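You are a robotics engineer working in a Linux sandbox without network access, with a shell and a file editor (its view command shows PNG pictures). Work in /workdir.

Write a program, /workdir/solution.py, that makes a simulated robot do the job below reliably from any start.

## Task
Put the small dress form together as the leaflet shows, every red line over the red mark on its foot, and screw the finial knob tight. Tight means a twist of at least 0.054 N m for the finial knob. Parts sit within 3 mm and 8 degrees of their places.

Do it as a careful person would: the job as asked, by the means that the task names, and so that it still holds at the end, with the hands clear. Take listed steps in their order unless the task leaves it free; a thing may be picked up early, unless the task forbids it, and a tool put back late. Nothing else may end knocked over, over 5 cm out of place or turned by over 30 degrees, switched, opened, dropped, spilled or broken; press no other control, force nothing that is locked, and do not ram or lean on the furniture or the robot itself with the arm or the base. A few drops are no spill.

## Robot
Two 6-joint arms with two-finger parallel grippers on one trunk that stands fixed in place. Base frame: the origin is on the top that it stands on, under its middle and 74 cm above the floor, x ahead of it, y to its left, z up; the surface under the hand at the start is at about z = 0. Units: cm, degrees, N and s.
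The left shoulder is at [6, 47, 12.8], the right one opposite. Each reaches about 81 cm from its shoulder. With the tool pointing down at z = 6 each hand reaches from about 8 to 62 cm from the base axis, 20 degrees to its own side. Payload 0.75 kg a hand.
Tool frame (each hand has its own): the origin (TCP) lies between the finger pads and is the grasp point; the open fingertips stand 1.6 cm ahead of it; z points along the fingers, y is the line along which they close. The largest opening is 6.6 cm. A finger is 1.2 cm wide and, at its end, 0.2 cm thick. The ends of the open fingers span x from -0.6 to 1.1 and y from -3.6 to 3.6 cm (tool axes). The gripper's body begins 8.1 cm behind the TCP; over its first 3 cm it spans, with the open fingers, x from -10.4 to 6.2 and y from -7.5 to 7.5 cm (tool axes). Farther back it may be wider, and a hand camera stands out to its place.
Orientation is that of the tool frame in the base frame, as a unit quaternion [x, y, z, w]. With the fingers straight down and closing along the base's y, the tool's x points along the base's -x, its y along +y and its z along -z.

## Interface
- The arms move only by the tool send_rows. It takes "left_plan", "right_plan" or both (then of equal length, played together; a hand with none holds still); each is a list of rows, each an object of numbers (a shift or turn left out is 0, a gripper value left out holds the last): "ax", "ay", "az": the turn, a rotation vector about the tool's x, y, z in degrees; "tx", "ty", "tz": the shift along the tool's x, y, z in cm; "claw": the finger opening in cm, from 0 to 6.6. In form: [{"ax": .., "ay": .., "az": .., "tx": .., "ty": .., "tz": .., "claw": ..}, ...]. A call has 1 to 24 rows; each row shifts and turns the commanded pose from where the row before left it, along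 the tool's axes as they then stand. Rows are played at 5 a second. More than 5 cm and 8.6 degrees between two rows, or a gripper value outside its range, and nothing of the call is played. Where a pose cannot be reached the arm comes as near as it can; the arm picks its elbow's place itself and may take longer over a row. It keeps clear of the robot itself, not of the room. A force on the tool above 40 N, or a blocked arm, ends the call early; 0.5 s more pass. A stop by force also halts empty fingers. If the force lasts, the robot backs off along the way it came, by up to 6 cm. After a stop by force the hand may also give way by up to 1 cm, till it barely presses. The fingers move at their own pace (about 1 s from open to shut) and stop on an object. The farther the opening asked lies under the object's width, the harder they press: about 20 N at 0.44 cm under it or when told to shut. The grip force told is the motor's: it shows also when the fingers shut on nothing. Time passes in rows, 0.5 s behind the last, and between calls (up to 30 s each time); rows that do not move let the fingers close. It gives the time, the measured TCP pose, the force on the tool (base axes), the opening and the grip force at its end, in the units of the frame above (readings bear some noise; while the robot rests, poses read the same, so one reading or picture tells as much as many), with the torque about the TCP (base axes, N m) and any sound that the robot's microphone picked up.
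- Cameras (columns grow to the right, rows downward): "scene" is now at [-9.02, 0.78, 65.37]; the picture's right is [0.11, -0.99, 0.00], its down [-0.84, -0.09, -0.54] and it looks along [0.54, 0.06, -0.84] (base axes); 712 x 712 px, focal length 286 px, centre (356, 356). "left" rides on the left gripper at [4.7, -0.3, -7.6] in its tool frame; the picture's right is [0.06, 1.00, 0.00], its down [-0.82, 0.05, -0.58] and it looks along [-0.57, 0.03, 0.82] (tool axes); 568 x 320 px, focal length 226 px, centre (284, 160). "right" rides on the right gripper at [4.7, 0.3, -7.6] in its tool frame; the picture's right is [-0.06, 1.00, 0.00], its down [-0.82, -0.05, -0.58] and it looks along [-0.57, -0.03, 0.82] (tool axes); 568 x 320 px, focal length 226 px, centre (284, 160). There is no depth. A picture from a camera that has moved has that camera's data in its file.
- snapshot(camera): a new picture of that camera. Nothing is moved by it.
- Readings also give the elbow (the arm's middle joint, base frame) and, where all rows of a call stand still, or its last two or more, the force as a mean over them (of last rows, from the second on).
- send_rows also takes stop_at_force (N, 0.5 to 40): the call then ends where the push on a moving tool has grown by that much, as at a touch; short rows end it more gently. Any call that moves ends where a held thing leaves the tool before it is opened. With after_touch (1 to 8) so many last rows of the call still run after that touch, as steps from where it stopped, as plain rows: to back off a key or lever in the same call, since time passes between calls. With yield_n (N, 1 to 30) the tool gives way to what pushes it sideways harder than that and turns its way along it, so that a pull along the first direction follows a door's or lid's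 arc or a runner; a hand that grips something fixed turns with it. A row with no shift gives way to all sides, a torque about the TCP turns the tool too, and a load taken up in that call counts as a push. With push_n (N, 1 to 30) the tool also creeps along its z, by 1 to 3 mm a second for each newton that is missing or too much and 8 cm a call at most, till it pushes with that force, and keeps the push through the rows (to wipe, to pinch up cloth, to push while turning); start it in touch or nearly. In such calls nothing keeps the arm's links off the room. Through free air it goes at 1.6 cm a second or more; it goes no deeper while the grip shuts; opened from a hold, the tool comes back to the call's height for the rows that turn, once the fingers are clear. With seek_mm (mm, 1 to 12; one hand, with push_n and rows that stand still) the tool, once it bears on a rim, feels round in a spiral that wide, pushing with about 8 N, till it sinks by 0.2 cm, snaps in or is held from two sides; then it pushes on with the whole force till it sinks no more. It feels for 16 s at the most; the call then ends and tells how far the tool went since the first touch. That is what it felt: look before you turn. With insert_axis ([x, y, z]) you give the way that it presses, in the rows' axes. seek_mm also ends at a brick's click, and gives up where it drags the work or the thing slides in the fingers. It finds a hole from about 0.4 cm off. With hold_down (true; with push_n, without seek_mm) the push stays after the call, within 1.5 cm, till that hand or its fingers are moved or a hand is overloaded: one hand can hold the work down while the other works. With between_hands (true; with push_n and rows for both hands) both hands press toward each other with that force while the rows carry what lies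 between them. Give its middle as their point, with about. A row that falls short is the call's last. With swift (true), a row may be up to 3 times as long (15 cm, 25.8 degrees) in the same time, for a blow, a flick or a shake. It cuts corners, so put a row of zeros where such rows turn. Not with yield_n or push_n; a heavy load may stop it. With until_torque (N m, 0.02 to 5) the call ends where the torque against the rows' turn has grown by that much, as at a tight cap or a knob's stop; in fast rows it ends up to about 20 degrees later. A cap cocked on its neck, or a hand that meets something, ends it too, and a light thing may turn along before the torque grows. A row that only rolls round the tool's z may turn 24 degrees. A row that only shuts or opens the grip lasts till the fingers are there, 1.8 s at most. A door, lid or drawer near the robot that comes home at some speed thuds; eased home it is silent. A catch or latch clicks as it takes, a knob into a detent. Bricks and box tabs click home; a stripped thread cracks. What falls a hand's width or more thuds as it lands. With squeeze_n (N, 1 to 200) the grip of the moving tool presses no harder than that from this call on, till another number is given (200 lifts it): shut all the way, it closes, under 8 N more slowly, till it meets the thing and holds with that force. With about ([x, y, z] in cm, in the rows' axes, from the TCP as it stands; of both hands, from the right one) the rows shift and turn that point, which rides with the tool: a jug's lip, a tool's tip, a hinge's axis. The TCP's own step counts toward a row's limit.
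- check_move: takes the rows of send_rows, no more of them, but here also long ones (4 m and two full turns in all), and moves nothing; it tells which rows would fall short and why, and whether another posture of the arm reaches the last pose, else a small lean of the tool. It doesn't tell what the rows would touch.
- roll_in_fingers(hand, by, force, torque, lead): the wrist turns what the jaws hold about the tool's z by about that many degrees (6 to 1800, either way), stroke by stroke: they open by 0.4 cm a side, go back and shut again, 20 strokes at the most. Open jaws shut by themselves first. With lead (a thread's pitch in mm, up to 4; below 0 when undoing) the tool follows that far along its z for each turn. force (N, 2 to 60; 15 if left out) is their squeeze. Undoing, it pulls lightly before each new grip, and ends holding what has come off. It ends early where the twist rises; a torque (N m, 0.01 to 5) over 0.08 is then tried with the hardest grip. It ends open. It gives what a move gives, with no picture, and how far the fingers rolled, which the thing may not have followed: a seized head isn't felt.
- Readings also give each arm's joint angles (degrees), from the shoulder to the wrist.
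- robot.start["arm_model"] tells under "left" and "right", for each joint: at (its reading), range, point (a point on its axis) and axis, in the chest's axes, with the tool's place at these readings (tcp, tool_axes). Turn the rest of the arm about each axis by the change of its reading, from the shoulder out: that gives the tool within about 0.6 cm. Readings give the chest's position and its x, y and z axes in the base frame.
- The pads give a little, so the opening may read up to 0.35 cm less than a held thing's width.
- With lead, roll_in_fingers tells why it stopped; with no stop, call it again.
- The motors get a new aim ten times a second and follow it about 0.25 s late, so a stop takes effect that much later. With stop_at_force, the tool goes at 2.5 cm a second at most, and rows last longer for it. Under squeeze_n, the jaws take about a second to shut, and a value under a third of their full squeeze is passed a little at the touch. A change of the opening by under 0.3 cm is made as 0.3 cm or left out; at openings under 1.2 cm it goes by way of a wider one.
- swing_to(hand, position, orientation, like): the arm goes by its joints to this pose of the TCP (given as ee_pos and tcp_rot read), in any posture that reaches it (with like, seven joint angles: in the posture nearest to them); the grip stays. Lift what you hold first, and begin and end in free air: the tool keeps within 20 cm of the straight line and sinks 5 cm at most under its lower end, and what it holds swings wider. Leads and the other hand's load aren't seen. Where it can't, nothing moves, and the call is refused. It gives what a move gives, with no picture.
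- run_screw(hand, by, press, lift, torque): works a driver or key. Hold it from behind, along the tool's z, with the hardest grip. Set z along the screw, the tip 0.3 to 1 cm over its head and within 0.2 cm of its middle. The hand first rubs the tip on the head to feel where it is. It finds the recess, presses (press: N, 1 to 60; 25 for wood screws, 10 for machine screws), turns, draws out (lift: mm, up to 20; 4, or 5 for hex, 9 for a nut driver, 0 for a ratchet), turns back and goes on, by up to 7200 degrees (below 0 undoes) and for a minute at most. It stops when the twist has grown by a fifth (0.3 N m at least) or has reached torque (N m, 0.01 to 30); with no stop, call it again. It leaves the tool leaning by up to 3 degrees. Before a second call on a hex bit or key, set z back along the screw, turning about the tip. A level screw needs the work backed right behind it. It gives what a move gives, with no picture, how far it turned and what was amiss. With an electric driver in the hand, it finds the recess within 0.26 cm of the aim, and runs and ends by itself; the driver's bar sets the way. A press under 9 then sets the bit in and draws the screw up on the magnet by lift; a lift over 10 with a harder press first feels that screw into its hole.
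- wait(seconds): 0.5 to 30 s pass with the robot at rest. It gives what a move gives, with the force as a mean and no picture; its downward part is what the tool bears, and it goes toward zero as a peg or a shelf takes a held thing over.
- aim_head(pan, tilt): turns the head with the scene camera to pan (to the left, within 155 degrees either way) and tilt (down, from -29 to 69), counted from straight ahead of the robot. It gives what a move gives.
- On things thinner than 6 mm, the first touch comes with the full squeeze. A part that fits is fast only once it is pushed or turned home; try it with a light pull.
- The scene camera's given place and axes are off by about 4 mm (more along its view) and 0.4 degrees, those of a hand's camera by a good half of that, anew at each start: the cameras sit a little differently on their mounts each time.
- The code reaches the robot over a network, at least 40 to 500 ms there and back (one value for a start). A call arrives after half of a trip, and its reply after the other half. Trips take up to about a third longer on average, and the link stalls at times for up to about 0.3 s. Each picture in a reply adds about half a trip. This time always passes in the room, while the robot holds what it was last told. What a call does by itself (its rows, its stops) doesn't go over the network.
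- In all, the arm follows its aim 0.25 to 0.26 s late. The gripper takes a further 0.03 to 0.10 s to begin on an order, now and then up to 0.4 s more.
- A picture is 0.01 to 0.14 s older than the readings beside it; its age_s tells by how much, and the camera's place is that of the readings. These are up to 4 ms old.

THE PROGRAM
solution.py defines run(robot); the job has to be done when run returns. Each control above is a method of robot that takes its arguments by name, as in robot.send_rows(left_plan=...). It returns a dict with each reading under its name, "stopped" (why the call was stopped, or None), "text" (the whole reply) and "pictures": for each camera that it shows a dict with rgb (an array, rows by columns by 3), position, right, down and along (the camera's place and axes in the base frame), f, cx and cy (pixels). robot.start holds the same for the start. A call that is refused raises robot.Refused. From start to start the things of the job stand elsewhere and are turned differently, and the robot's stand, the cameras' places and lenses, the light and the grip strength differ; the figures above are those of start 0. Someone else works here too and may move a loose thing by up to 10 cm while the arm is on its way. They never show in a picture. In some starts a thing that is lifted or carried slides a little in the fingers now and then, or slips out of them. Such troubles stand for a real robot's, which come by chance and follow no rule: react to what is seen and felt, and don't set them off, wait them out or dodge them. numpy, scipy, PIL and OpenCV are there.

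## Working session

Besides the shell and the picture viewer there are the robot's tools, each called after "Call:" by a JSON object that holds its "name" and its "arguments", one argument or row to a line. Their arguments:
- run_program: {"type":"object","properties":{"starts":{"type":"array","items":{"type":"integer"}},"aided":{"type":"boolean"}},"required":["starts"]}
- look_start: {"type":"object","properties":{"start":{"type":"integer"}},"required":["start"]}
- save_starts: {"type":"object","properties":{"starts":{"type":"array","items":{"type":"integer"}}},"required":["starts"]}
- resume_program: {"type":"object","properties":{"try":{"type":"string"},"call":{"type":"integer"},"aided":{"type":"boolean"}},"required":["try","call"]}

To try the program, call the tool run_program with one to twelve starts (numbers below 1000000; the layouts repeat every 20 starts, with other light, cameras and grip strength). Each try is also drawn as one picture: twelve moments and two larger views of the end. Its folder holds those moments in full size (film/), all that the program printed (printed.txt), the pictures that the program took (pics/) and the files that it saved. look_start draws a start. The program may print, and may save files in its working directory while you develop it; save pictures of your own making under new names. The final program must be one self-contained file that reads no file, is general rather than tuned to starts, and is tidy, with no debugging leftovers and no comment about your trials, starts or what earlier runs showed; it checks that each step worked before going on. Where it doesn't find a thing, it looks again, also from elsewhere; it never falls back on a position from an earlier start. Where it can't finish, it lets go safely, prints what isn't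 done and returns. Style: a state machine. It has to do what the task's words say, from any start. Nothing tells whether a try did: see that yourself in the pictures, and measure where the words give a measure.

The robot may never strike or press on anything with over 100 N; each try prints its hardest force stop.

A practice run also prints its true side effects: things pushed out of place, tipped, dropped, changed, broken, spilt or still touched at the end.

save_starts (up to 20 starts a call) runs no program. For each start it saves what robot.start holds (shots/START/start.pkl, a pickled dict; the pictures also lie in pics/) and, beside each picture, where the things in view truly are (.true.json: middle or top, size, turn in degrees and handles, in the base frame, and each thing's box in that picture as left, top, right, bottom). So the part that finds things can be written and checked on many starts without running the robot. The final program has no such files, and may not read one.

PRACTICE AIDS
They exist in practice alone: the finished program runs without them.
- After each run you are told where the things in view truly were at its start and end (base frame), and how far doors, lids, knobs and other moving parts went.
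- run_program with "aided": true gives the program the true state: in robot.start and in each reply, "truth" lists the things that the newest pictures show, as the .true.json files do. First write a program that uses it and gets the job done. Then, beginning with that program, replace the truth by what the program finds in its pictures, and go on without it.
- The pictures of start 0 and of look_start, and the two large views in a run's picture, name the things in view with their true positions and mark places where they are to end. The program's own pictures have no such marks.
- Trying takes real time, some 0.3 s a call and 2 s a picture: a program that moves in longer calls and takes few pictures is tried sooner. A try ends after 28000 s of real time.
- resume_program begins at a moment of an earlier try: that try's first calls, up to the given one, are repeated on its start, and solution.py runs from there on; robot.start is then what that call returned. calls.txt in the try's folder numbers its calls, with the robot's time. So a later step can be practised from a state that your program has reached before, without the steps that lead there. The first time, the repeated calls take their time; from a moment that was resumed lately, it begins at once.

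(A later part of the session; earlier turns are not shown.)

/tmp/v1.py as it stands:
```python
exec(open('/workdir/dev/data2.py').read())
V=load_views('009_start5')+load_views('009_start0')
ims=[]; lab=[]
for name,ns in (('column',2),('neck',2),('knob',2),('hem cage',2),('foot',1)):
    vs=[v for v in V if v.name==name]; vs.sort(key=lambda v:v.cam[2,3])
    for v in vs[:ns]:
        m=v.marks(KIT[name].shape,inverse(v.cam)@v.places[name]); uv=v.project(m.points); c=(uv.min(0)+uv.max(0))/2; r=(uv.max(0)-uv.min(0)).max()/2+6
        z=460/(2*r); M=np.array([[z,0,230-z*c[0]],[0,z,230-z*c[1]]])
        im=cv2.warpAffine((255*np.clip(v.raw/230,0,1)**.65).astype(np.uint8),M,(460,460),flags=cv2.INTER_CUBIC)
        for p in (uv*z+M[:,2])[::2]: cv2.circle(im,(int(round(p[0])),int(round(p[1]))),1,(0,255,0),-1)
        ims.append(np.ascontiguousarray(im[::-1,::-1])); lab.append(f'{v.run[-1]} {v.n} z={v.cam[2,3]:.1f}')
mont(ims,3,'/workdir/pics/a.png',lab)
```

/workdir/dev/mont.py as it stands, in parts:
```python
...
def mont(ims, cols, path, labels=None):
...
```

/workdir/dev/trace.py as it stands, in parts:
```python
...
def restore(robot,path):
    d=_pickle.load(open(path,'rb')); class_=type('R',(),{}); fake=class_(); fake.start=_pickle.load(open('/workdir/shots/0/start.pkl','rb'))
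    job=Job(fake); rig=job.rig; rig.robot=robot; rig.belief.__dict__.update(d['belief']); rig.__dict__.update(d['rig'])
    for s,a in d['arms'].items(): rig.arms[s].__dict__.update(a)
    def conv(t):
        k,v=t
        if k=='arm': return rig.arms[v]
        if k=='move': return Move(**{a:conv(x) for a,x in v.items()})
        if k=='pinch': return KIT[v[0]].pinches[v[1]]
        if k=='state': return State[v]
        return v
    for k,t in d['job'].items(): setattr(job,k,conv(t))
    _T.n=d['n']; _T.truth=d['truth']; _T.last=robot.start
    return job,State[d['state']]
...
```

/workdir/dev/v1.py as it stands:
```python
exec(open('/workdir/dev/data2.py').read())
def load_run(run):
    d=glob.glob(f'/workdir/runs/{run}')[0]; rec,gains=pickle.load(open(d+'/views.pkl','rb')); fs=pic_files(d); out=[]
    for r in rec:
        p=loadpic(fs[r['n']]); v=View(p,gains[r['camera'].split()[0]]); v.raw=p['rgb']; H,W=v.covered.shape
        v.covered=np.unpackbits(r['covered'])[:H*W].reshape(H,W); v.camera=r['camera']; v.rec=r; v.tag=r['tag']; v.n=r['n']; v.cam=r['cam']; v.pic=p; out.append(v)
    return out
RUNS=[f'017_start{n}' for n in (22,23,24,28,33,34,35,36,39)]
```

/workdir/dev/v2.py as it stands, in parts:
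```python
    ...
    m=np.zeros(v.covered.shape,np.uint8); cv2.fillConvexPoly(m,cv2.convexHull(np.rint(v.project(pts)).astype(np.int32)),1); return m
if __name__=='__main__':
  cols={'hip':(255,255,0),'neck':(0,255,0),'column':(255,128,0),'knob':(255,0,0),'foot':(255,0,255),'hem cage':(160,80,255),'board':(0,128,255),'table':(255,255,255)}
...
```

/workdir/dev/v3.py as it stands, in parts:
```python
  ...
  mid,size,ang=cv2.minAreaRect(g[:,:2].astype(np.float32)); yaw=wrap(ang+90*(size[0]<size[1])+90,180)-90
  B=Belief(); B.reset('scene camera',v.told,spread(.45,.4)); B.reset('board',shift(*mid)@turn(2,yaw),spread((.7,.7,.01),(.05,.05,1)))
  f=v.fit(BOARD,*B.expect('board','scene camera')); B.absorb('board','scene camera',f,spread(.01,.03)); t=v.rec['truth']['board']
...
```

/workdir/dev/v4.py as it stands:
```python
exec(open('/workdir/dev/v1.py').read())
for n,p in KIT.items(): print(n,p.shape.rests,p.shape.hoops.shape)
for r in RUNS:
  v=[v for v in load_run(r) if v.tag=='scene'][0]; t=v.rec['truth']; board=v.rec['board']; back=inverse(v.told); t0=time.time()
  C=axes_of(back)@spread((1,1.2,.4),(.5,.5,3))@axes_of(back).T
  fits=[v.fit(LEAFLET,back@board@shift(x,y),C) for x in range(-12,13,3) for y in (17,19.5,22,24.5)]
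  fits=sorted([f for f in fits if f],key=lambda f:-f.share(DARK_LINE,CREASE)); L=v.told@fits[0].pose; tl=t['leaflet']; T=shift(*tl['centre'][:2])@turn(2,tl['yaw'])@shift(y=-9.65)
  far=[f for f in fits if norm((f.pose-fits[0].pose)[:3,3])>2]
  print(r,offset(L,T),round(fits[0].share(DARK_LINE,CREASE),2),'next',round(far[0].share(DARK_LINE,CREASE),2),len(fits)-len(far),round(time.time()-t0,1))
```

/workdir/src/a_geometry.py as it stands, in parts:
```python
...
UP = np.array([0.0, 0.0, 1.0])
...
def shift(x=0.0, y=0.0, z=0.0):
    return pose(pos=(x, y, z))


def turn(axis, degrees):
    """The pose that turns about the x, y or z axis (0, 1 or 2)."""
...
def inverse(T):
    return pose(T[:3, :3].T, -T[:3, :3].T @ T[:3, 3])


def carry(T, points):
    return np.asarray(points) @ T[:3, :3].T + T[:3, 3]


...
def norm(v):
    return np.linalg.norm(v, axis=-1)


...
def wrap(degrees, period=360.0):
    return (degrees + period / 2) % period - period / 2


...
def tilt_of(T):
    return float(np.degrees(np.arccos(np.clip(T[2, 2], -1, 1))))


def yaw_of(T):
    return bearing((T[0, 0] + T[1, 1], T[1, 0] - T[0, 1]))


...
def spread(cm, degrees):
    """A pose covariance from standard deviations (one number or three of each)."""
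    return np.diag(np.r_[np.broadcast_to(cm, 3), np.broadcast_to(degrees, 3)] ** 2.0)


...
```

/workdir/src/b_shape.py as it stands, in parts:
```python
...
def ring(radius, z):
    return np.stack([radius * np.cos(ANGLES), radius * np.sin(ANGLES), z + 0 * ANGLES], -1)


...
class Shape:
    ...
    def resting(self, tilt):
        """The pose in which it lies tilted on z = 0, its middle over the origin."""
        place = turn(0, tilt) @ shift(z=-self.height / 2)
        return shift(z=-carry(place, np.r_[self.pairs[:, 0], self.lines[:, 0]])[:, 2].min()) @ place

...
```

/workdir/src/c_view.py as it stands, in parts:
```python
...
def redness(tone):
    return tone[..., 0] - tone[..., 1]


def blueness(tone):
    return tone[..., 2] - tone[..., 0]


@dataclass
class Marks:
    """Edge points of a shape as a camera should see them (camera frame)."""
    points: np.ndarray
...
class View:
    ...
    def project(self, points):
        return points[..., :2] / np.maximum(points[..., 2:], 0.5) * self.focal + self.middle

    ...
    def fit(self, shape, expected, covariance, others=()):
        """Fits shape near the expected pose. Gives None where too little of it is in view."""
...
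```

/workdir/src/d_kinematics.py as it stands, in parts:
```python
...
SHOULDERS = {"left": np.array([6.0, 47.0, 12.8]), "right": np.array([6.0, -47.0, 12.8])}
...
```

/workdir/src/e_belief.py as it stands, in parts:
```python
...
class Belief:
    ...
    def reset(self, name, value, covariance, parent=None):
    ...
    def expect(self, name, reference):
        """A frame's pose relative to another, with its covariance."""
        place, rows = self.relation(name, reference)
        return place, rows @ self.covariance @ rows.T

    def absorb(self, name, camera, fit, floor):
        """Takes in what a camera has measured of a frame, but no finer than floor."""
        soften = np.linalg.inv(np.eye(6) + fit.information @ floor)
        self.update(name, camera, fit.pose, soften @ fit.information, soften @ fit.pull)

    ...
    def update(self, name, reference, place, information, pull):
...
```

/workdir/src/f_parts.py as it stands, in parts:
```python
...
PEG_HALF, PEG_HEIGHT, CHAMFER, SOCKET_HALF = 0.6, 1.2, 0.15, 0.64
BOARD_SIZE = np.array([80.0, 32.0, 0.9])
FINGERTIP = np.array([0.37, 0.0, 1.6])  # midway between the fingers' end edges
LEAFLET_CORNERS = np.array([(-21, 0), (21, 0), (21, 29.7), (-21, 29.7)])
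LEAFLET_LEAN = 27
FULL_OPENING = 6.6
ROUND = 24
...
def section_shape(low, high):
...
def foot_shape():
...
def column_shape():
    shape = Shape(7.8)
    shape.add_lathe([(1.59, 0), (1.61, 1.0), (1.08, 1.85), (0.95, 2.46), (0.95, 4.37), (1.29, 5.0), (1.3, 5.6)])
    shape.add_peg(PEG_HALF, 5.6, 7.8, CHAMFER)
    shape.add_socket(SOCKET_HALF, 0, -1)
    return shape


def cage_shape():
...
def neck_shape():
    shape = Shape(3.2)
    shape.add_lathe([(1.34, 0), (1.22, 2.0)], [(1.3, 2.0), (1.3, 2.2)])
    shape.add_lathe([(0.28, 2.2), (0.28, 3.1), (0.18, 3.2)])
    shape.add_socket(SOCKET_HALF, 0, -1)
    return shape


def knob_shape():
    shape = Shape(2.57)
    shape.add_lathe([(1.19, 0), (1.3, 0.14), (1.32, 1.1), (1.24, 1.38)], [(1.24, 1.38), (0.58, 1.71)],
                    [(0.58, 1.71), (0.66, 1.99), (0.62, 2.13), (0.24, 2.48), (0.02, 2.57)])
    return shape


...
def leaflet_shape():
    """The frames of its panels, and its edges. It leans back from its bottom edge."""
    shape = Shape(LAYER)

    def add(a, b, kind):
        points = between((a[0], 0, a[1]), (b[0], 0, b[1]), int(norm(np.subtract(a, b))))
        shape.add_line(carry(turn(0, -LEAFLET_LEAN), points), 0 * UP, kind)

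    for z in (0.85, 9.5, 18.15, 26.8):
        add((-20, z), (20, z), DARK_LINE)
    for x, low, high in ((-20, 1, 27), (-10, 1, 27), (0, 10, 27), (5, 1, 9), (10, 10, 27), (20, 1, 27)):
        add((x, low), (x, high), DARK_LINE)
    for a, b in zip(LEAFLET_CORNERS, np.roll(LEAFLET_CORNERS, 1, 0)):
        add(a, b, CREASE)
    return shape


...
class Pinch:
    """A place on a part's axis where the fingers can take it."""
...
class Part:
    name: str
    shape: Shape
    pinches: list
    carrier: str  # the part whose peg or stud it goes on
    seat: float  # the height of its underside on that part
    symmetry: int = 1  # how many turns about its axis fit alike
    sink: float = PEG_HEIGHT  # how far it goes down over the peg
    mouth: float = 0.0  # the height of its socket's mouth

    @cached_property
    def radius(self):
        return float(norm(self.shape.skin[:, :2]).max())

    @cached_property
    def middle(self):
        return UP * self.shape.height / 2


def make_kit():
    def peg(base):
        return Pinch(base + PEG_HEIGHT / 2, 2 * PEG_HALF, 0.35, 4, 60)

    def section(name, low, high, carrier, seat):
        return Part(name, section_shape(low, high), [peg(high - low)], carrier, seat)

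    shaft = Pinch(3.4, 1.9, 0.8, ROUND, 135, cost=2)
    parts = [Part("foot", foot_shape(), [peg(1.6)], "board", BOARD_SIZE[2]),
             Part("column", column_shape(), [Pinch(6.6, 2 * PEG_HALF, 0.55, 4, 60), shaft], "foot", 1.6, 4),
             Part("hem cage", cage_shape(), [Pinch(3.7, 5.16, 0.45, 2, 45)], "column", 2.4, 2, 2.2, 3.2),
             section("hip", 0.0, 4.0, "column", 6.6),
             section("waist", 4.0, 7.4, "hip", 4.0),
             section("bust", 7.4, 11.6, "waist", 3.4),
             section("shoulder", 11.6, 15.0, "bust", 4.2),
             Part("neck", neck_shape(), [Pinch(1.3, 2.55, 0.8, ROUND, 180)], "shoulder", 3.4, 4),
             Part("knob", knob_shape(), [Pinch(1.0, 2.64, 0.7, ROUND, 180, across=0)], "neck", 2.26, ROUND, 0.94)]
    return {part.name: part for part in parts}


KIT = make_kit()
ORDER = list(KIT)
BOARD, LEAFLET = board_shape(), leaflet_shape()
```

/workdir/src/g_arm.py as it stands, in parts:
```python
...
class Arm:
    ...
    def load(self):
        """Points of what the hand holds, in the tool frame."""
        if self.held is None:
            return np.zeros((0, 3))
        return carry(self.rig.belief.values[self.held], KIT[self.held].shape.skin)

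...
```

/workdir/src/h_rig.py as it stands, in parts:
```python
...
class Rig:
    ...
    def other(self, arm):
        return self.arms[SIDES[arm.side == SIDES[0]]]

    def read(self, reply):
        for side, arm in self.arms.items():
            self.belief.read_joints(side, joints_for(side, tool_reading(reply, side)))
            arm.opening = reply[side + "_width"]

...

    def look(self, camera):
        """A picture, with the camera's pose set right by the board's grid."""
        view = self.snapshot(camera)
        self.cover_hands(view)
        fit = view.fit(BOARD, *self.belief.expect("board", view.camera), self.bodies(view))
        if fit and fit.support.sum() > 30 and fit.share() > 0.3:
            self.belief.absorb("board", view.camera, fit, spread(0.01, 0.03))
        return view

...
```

```bash
cd /workdir; cat > dev/ed.py <<'E'
def sub(path, old, new, count=1):
    s=open('/workdir/'+path).read(); assert old in s, (path, old); open('/workdir/'+path,'w').write(s.replace(old,new,count))
E
python - <<'E'
exec(open('/workdir/dev/ed.py').read())
sub('src/f_parts.py','(21, 29.7), (-21, 29.7)','(21, 30.5), (-21, 30.5)')
sub('src/f_parts.py','LEAFLET_LEAN = 27','LEAFLET_LEAN = 30')
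sub('src/f_parts.py','(0.85, 9.5, 18.15, 26.8)','(0.85, 9.6, 18.45, 27.4)')
sub('src/f_parts.py','''    shape: Shape
    pinches: list
''','''    shape: Shape
    colour: tuple
    pinches: list
''')
sub('src/f_parts.py','''        return Part(name, section_shape(low, high), [peg(high - low)], carrier, seat)

    shaft = Pinch(3.4, 1.9, 0.8, ROUND, 135, cost=2)
    parts = [Part("foot", foot_shape(), [peg(1.6)], "board", BOARD_SIZE[2]),
             Part("column", column_shape(), [Pinch(6.6, 2 * PEG_HALF, 0.55, 4, 60), shaft], "foot", 1.6, 4),
             Part("hem cage", cage_shape(), [Pinch(3.7, 5.16, 0.45, 2, 45)], "column", 2.4, 2, 2.2, 3.2),
''','''        return Part(name, section_shape(low, high), (132, 125, 103), [peg(high - low)], carrier, seat)

    black, wood, grey, brown = (58, 58, 56), (122, 100, 69), (94, 91, 80), (76, 57, 42)
    shaft = Pinch(3.4, 1.9, 0.8, ROUND, 135, cost=2)
    parts = [Part("foot", foot_shape(), black, [peg(1.6)], "board", BOARD_SIZE[2]),
             Part("column", column_shape(), wood, [Pinch(6.6, 2 * PEG_HALF, 0.55, 4, 60), shaft], "foot", 1.6, 4),
             Part("hem cage", cage_shape(), black, [Pinch(3.7, 5.16, 0.45, 2, 45)], "column", 2.4, 2, 2.2, 3.2),
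''')
sub('src/f_parts.py','''neck_shape(), [''','''neck_shape(), grey, [''')
sub('src/f_parts.py','''             Part("knob", knob_shape(), [Pinch(1.0, 2.64, 0.7, ROUND, 180, across=0)], "neck", 2.26, ROUND, 0.94)]''','''             Part("knob", knob_shape(), brown, [Pinch(1.0, 2.64, 0.7, ROUND, 180, across=0)],
                  "neck", 2.26, ROUND, 0.94)]''')
sub('src/f_parts.py','''    @cached_property
    def middle(self):
        return UP * self.shape.height / 2
''','''    @cached_property
    def middle(self):
        return UP * self.shape.height / 2

    @cached_property
    def postures(self):
        """The poses in which it may lie over the origin, as far as they look different."""
        rounded = self.symmetry >= 4 or self.name == "foot"
        rests = [tilt for tilt in self.shape.rests if tilt <= 180 or not rounded]
        return [turn(2, yaw) @ self.shape.resting(tilt) for tilt in rests
                for yaw in range(0, 1 if rounded and tilt % 180 == 0 else 360, 15)]
''')
sub('src/c_view.py','''def blueness(tone):
    return tone[..., 2] - tone[..., 0]
''','''def blueness(tone):
    return tone[..., 2] - tone[..., 0]


def ramp(values, low, high):
    return np.clip((values - low) / (high - low), 0, 1)
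''')
E
cat > src/i_search.py <<'E'
# ----------------------------------------------------------------------------
# Finding loose parts by their silhouettes
# ----------------------------------------------------------------------------

FINER = 4  # silhouettes are drawn at this many times the picture's scale
ODD_POSTURE = 0.92  # a part is taken to stand upright unless it looks clearly otherwise


@dataclass
class Sighting:
    name: str
    place: np.ndarray  # in the board's frame
    score: float  # the pixels that speak for it, less those against it
    area: float


def beyond_board(points):
    """How far points (board frame) lie outside the board's outline."""
    return (abs(points[..., :2]) - BOARD_SIZE[:2] / 2).max(-1)


def colour_gap(tone, colour):
    """How far tones are from a part's colour, in units of what light and shade make of it."""
    change = tone - np.log(np.add(colour, 25))
    return np.sqrt((blueness(change) / 0.08) ** 2 + ((redness(change) + 0.38 * blueness(change)) / 0.035) ** 2
                   + (change.mean(-1) / 0.3) ** 2)


class Search:
    """What a picture shows lying on the board and the table round it."""

    def __init__(self, rig, view):
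        self.view, self.camera = view, rig.belief.place(view.camera, "board")
        height, width = view.covered.shape
        pixels = np.dstack(np.meshgrid(np.arange(width), np.arange(height))).astype(float)
        top, ground = (view.ground(self.camera, pixels, z) for z in (BOARD_SIZE[2], 0))
        x, y, _ = np.moveaxis(carry(rig.belief.place("board"), ground), -1, 0)
        rim = 0.1 + 2.5 * norm(ground - self.camera[:3, 3]) / view.focal
        on_board = beyond_board(top) < -rim
        on_table = np.minimum(beyond_board(top), beyond_board(ground)) > rim
        in_reach = (x > 2) & (x < 66) & (abs(y) < 56) & (view.covered == 0) & ~rig.backdrop(view)
        blue = ramp(blueness(view.tone), 0.1, 0.24)
        white = ramp(blueness(view.tone), -0.17, -0.12) * ramp(view.tone.mean(2), 4.65, 4.9)
        bare = np.where(on_board, blue, np.maximum(blue, white))
        self.bare = (bare * in_reach).astype(np.float32)
        self.filled = ((1 - bare) * in_reach * (on_board | on_table)).astype(np.float32)

    def silhouette(self, name, place):
        """A part's share of each pixel in a box round it, and the box's first corner."""
        spots = self.view.project(carry(inverse(self.camera) @ place, KIT[name].shape.hoops))
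        corner = np.floor(spots.min((0, 1))).astype(int) - 1
        width, height = np.minimum(np.ceil(spots.max((0, 1))).astype(int) - corner + 2, 400)
        spots = np.rint((spots - corner + 0.5) * FINER - 0.5).astype(np.int32)
        mask = np.zeros((height * FINER, width * FINER), np.uint8)
        for band in np.concatenate([spots[:-1], spots[1:]], 1):
            cv2.fillConvexPoly(mask, cv2.convexHull(band), 255)
        return cv2.resize(mask, (width, height), interpolation=cv2.INTER_AREA) / np.float32(255), corner

    def explain(self, name, place):
        """Gives the pixels of a known part no more weight for any other."""
        points = carry(inverse(self.camera) @ place, KIT[name].shape.skin)
        if points[:, 2].min() > 2:
            hull = cv2.convexHull(np.rint(self.view.project(points)).astype(np.int32))
            cv2.polylines(self.filled, [hull], True, 0, 2 + int(0.7 * self.view.focal / points[:, 2].mean()))
            cv2.fillConvexPoly(self.filled, hull, 0)

    def evidence(self, name):
        """For each pixel, from -1 to 1, whether it shows this part."""
        likeness = ramp(colour_gap(self.view.tone, KIT[name].colour), 4, 2)
        return (self.filled * (1.3 * likeness - 0.3) - self.bare).astype(np.float32)

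    def scores(self, evidence, mask, corner, reach):
        """The evidence under a silhouette, for each shift by up to reach pixels."""
        size = mask.shape[::-1] + 2 * reach
        padded = cv2.warpAffine(evidence, np.c_[np.eye(2), reach - corner], tuple(map(int, size)))
        return cv2.matchTemplate(padded, mask, cv2.TM_CCORR)

    def scan(self, name, evidence, spot, reach):
        """The best place within reach pixels of spot for each posture of a part, best first."""
        part, view, sightings = KIT[name], self.view, []
        for posture in part.postures:
            place = self.placed(part, posture, spot)
            mask, corner = self.silhouette(name, place)
            _, score, _, step = cv2.minMaxLoc(self.scores(evidence, mask, corner, reach))
            score *= 1 if posture[2, 2] > 0.99 else ODD_POSTURE
            sightings.append(Sighting(name, self.placed(part, posture, spot + step - reach), score, mask.sum()))
        return sorted(sightings, key=lambda sighting: -sighting.score)

    def placed(self, part, posture, spot):
        """The posture on the board, or else on the table, with its middle seen at spot."""
        for level in (BOARD_SIZE[2], 0):
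            middle = self.view.ground(self.camera, spot, level + carry(posture, part.middle)[2])
            if beyond_board(middle) < 0.6:
                break
        return shift(*middle[:2], level) @ posture

    def blobs(self):
        """Boxes (left, top, width, height, pixels) round what is not yet explained."""
        mask = cv2.morphologyEx((self.filled > 0.5).astype(np.uint8), cv2.MORPH_OPEN, np.ones((3, 3)))
        return [tuple(box) for box in cv2.connectedComponentsWithStats(mask)[2][1:] if box[4] >= 20]

    def sightings(self, names):
        """Rough places of those of these parts that show, the most evident first."""
        names, found, scans = list(names), [], {}
        while names:
            blobs = self.blobs()
            for name in names:
                fresh = [blob for blob in blobs if (name, blob) not in scans]
                evidence = self.evidence(name) if fresh else None
                for blob in fresh:
                    scans[name, blob] = self.best_in(name, evidence, blob)
            options = [scans[name, blob] for name in names for blob in blobs if scans[name, blob]]
            if not options:
                break
            found.append(max(options, key=lambda sighting: sighting.score))
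            names.remove(found[-1].name)
            self.explain(found[-1].name, found[-1].place)
        return found

    def best_in(self, name, evidence, blob):
        left, top, width, height, _ = blob
        spot = np.array([left + width // 2, top + height // 2], float)
        area = self.silhouette(name, self.placed(KIT[name], KIT[name].postures[0], spot))[0].sum()
        if np.maximum(evidence[top:top + height, left:left + width], 0).sum() < 0.25 * area:
            return None
        best = self.scan(name, evidence, spot, np.array([width, height]) // 2 + 2)[0]
        return best if best.score > 0.3 * best.area else None
E
python - <<'E'
exec(open('/workdir/dev/ed.py').read())
sub('src/h_rig.py','''    def look(self, camera):''','''    def backdrop(self, view):
        """The pixels taken up by the leaflet and the robot."""
        mask = np.zeros_like(view.covered)
        face = np.array([(1.02 * x, 0, z) for x, z in LEAFLET_CORNERS]) - 0.5 * UP
        stand = [(x, 20, 0) for x in LEAFLET_CORNERS[:2, 0]]
        corners = np.r_[carry(turn(0, -LEAFLET_LEAN), face), stand]
        points = np.concatenate([np.linspace(a, b, 12) for a, b in itertools.combinations(corners, 2)])
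        points = carry(self.belief.place("leaflet", view.camera), points)
        if (points[:, 2] > 2).any():
            cv2.fillConvexPoly(mask, cv2.convexHull(view.project(points[points[:, 2] > 2]).astype(np.int32)), 1)
        balls = [(0, 0, z, 7 if z < 10 else 5) for z in range(0, 50, 3)]
        for side, arm in self.arms.items():
            balls += [(*SHOULDERS[side][:2], z, radius) for z, radius in ((0, 12.5), (6, 9), (12, 8))]
            if view.camera != side + " camera":
                middles, radii = arm.balls(arm.joints)
                balls += list(np.c_[middles, radii + 1.2])
        balls = np.array(balls)
        middles = carry(inverse(self.belief.place(view.camera)), balls[:, :3])
        for middle, radius in zip(middles, balls[:, 3]):
            if middle[2] > radius + 1:
                rim = middle + ring(radius, 0)[::6] @ np.linalg.svd(middle[None])[2][::-1]
                cv2.fillConvexPoly(mask, cv2.convexHull(view.project(rim).astype(np.int32)), 1)
        return mask > 0

    def look(self, camera):''')
E
cat > dev/v5.py <<'E'
exec(open('/workdir/dev/v1.py').read())
class FakeRobot:
    start=pickle.load(open('/workdir/shots/0/start.pkl','rb'))
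def rig_for(v):
    rig=Rig(FakeRobot); rig.belief.__dict__.update(pickle.loads(v.rec['belief'])); B=rig.belief
    if v.camera.startswith('scene'):
        B.reset('scene camera',v.told,spread(.45,.4)); f=v.fit(BOARD,*B.expect('board','scene camera')); B.absorb('board','scene camera',f,spread(.01,.03))
    return rig
def true_middle(t): return np.array(t['centre'])
def report(rig,v,s):
    T=rig.belief.place('board')@s.place; m=carry(T,KIT[s.name].middle); tr={n:t for n,t in v.rec['truth'].items() if n in KIT}
    n=min(tr,key=lambda n:norm(m[:2]-tr[n]['centre'][:2])); t=tr[n]; d=norm(m[:2]-t['centre'][:2])
    return n,d,tilt_of(T),t['tilt'],wrap(yaw_of(T)-t['yaw'])
def paint(S,found):
    im=(255*np.clip(S.view.rgb/230,0,1)**.7).astype(np.uint8); cl=np.dstack([S.filled0*255,S.filled0*255,S.bare*120]).astype(np.uint8)
    for s in found:
        m,c=S.silhouette(s.name,s.place)
        for k in cv2.findContours((m>.5).astype(np.uint8),cv2.RETR_EXTERNAL,cv2.CHAIN_APPROX_NONE)[0]: cv2.polylines(cl,[k+c],True,(255,0,0))
        cv2.putText(cl,s.name[:4],tuple(map(int,c)),0,.35,(0,255,0))
    return im,cl
if __name__=='__main__':
  ims=[]
  for r in RUNS:
    v=[v for v in load_run(r) if v.tag=='scene'][0]; rig=rig_for(v); t0=time.time()
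    S=Search(rig,v); S.filled0=S.filled.copy(); found=S.sightings(ORDER); out=[]
    for s in found:
        n,d,tl,ttl,dy=report(rig,v,s); out.append(f"{s.name[:4]}{'' if n==s.name else '!='+n[:4]} {s.score/s.area:.2f} d{d:.1f}"+(f' tilt{tl:.0f}/{ttl}' if tl>1 or ttl>1 else ''))
    print(r[-2:],f'{time.time()-t0:.1f}s',' | '.join(out)); ims.append(paint(S,found)[1][180:500,80:640])
  mont(ims,3,'/workdir/pics/a.png')
E
python dev/v5.py; python dev/v4.py | tail -9
```

```text
22 1.6s shou 0.91 d0.3 | hip 0.51 d0.6 | bust 0.36 d0.6 | wais 0.40 d1.8 tilt103/13 | neck 0.84 d0.1 | knob 0.47 d0.2
23 1.7s shou 0.95 d0.2 | wais 0.89 d0.4 | hip 0.42 d0.4 | bust 0.60 d0.2 | neck 0.71 d1.0 tilt138/0 | knob 0.44 d0.5 tilt129/0
24 1.5s wais!=shou 0.88 d0.2 | shou!=wais 0.77 d0.3 | colu 0.86 d0.2 tilt94/94 | hip 0.50 d0.4 | neck 0.99 d0.3 | knob 0.53 d0.5 tilt129/85
28 1.3s foot 0.45 d0.3 | bust 0.90 d0.4 | shou 0.60 d0.1 | hem  0.53 d0.2 | wais 0.62 d0.1 | neck!=hip 0.53 d3.8 tilt138/0 | knob 0.56 d0.1
33 1.1s shou 0.93 d0.2 | wais 0.71 d0.5 | neck 0.94 d0.6 | knob 0.66 d0.2
34 1.3s hip 0.96 d0.7 | wais 0.93 d0.5 | shou 0.94 d0.6 | bust 0.93 d0.8 | colu 0.69 d0.4 | neck 0.74 d0.4 tilt138/137 | knob 0.59 d0.5
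35 1.6s foot 0.70 d0.2 | shou 0.93 d0.3 | wais 0.91 d0.2 | hip 0.38 d0.6 | bust 0.47 d0.8 | neck 0.91 d0.2 | knob 0.36 d0.3 tilt129/0
36 1.0s hip 0.96 d0.7 | shou 0.87 d0.4 | colu 0.80 d0.5 | neck!=wais 0.64 d2.1 | knob 0.52 d0.5
39 1.2s shou 0.92 d0.3 | wais 0.91 d0.4 | hip 0.45 d0.5 | neck 0.85 d0.1 | knob 0.54 d0.4
017_start22 [-0.08 -0.42  0.6  -0.07  0.28 -0.57] 0.39 next 0.31 10 0.6
017_start23 [-0.44 -0.36 -0.41  0.07  0.55 -0.72] 0.43 next 0.28 8 0.7
017_start24 [-0.39 -0.1  -0.7  -0.06 -1.32 -0.19] 0.45 next 0.3 7 0.6
017_start28 [ 0.54 -0.72  0.25  0.19 -1.44  0.38] 0.44 next 0.3 8 0.6
017_start33 [-0.18  0.12 -0.18 -0.29 -0.43 -0.63] 0.52 next 0.35 7 0.7
017_start34 [ 0.32 -0.03 -1.61 -0.26 -1.42 -0.14] 0.49 next 0.32 7 0.6
017_start35 [-0.79 -0.46 -0.31 -0.25  0.67  0.17] 0.48 next 0.31 10 0.6
017_start36 [ 0.15  0.41 -0.13  0.24  0.35 -0.19] 0.45 next 0.3 8 0.6
017_start39 [ 0.42  0.23  0.82  0.04 -0.36 -0.46] 0.47 next 0.3 8 0.6
```

View /workdir/pics/a.png

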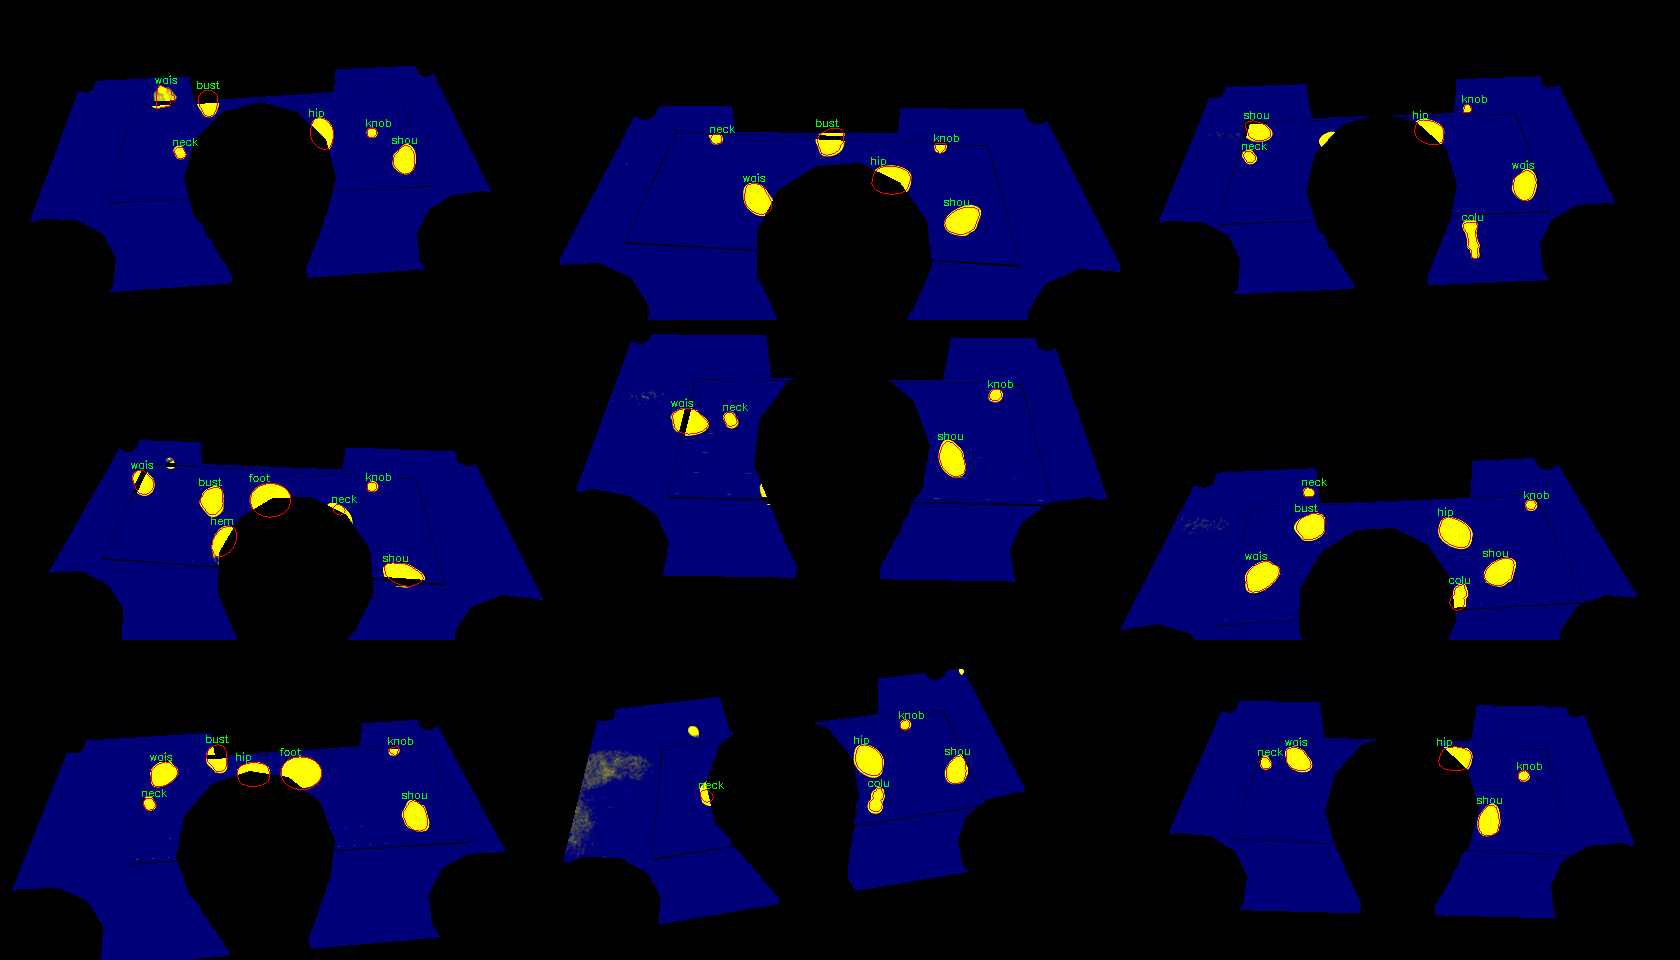

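```bash
cd /workdir; python - <<'E'
exec(open('/workdir/dev/ed.py').read())
sub('src/h_rig.py','balls = [(0, 0, z, 7 if z < 10 else 5) for z in range(0, 50, 3)]','balls = [(0, 0, z, 7) for z in (0, 5, 10)]')
sub('src/i_search.py','rim = 0.1 + 2.5 *','rim = 0.1 + 1.2 *')
sub('src/i_search.py','''        white = ramp(blueness(view.tone), -0.17, -0.12) * ramp(view.tone.mean(2), 4.65, 4.9)
''','''        table = (on_table & in_reach & (blue == 0) & (view.tone.mean(2) > 4.75))[..., None].astype(np.float32)
        blur = 0.1 * view.focal
        change = view.tone - (cv2.GaussianBlur(view.tone * table, (0, 0), blur)
                              / (cv2.GaussianBlur(table, (0, 0), blur)[..., None] + 1e-9))
        white = ramp(blueness(change), -0.085, -0.035) * ramp(change.mean(2), -0.45, -0.2)
''')
E
python dev/v5.py
```

```text
22 2.6s foot 0.71 d0.1 | hip 0.95 d0.3 | hem  0.81 d0.5 | shou 0.91 d0.3 | wais 0.57 d0.9 tilt0/13 | bust 0.43 d0.6 | colu 0.75 d0.1 | neck 0.84 d0.1 | knob 0.47 d0.2
23 2.5s foot 0.82 d0.2 | hip 0.97 d0.4 | hem  0.81 d0.4 tilt0/14 | shou 0.95 d0.2 | wais 0.93 d0.4 | bust 0.66 d0.2 | colu 0.81 d0.3 | neck 0.70 d0.2 | knob 0.50 d0.3
24 1.9s foot 0.73 d0.6 | hip 0.97 d0.4 | hem  0.89 d0.2 | wais!=shou 0.88 d0.2 | bust 0.93 d0.4 | shou!=wais 0.77 d0.3 | colu 0.85 d0.2 tilt94/94 | neck 0.99 d0.3 | knob 0.55 d0.5 tilt129/85
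28 2.0s foot 0.79 d0.3 | hip 0.96 d0.1 | hem  0.89 d0.2 | shou 0.68 d0.2 | bust 0.90 d0.4 | wais 0.77 d0.1 | colu 0.75 d0.2 tilt94/94 | knob 0.56 d0.1 | neck 0.45 d0.1
33 2.5s foot 0.85 d0.2 | hip 0.96 d0.3 | hem  0.93 d0.0 | shou 0.93 d0.2 | bust 0.95 d0.4 | wais 0.77 d0.5 | colu 0.73 d0.1 tilt94/94 | neck 0.94 d0.6 | knob 0.66 d0.2
34 1.7s foot 0.79 d0.4 | hip 0.96 d0.7 | wais 0.93 d0.5 | hem  0.88 d0.4 | shou 0.94 d0.6 | bust 0.93 d0.8 | colu 0.83 d0.3 | neck 0.82 d0.4 tilt138/137 | knob 0.59 d0.5
35 2.4s foot 0.74 d0.2 | hip 0.96 d0.3 | hem  0.77 d0.5 tilt0/13 | shou 0.93 d0.3 | wais 0.92 d0.6 | bust 0.54 d0.8 | colu 0.75 d0.1 | neck 0.94 d0.2 | knob 0.44 d0.3 tilt129/0
36 1.7s foot 0.80 d0.4 | hip 0.96 d0.7 | wais 0.96 d0.4 | hem  0.91 d0.6 | bust 0.95 d0.3 | shou 0.88 d0.6 | colu 0.80 d0.5 | neck 0.67 d0.7 tilt138/137 | knob 0.52 d0.5
39 1.9s foot 0.75 d0.3 | hip 0.91 d0.2 | hem  0.90 d0.1 | shou 0.92 d0.3 | bust 0.94 d0.8 | wais 0.91 d0.4 | colu 0.75 d0.1 | neck 0.94 d0.1 | knob 0.54 d0.4
```

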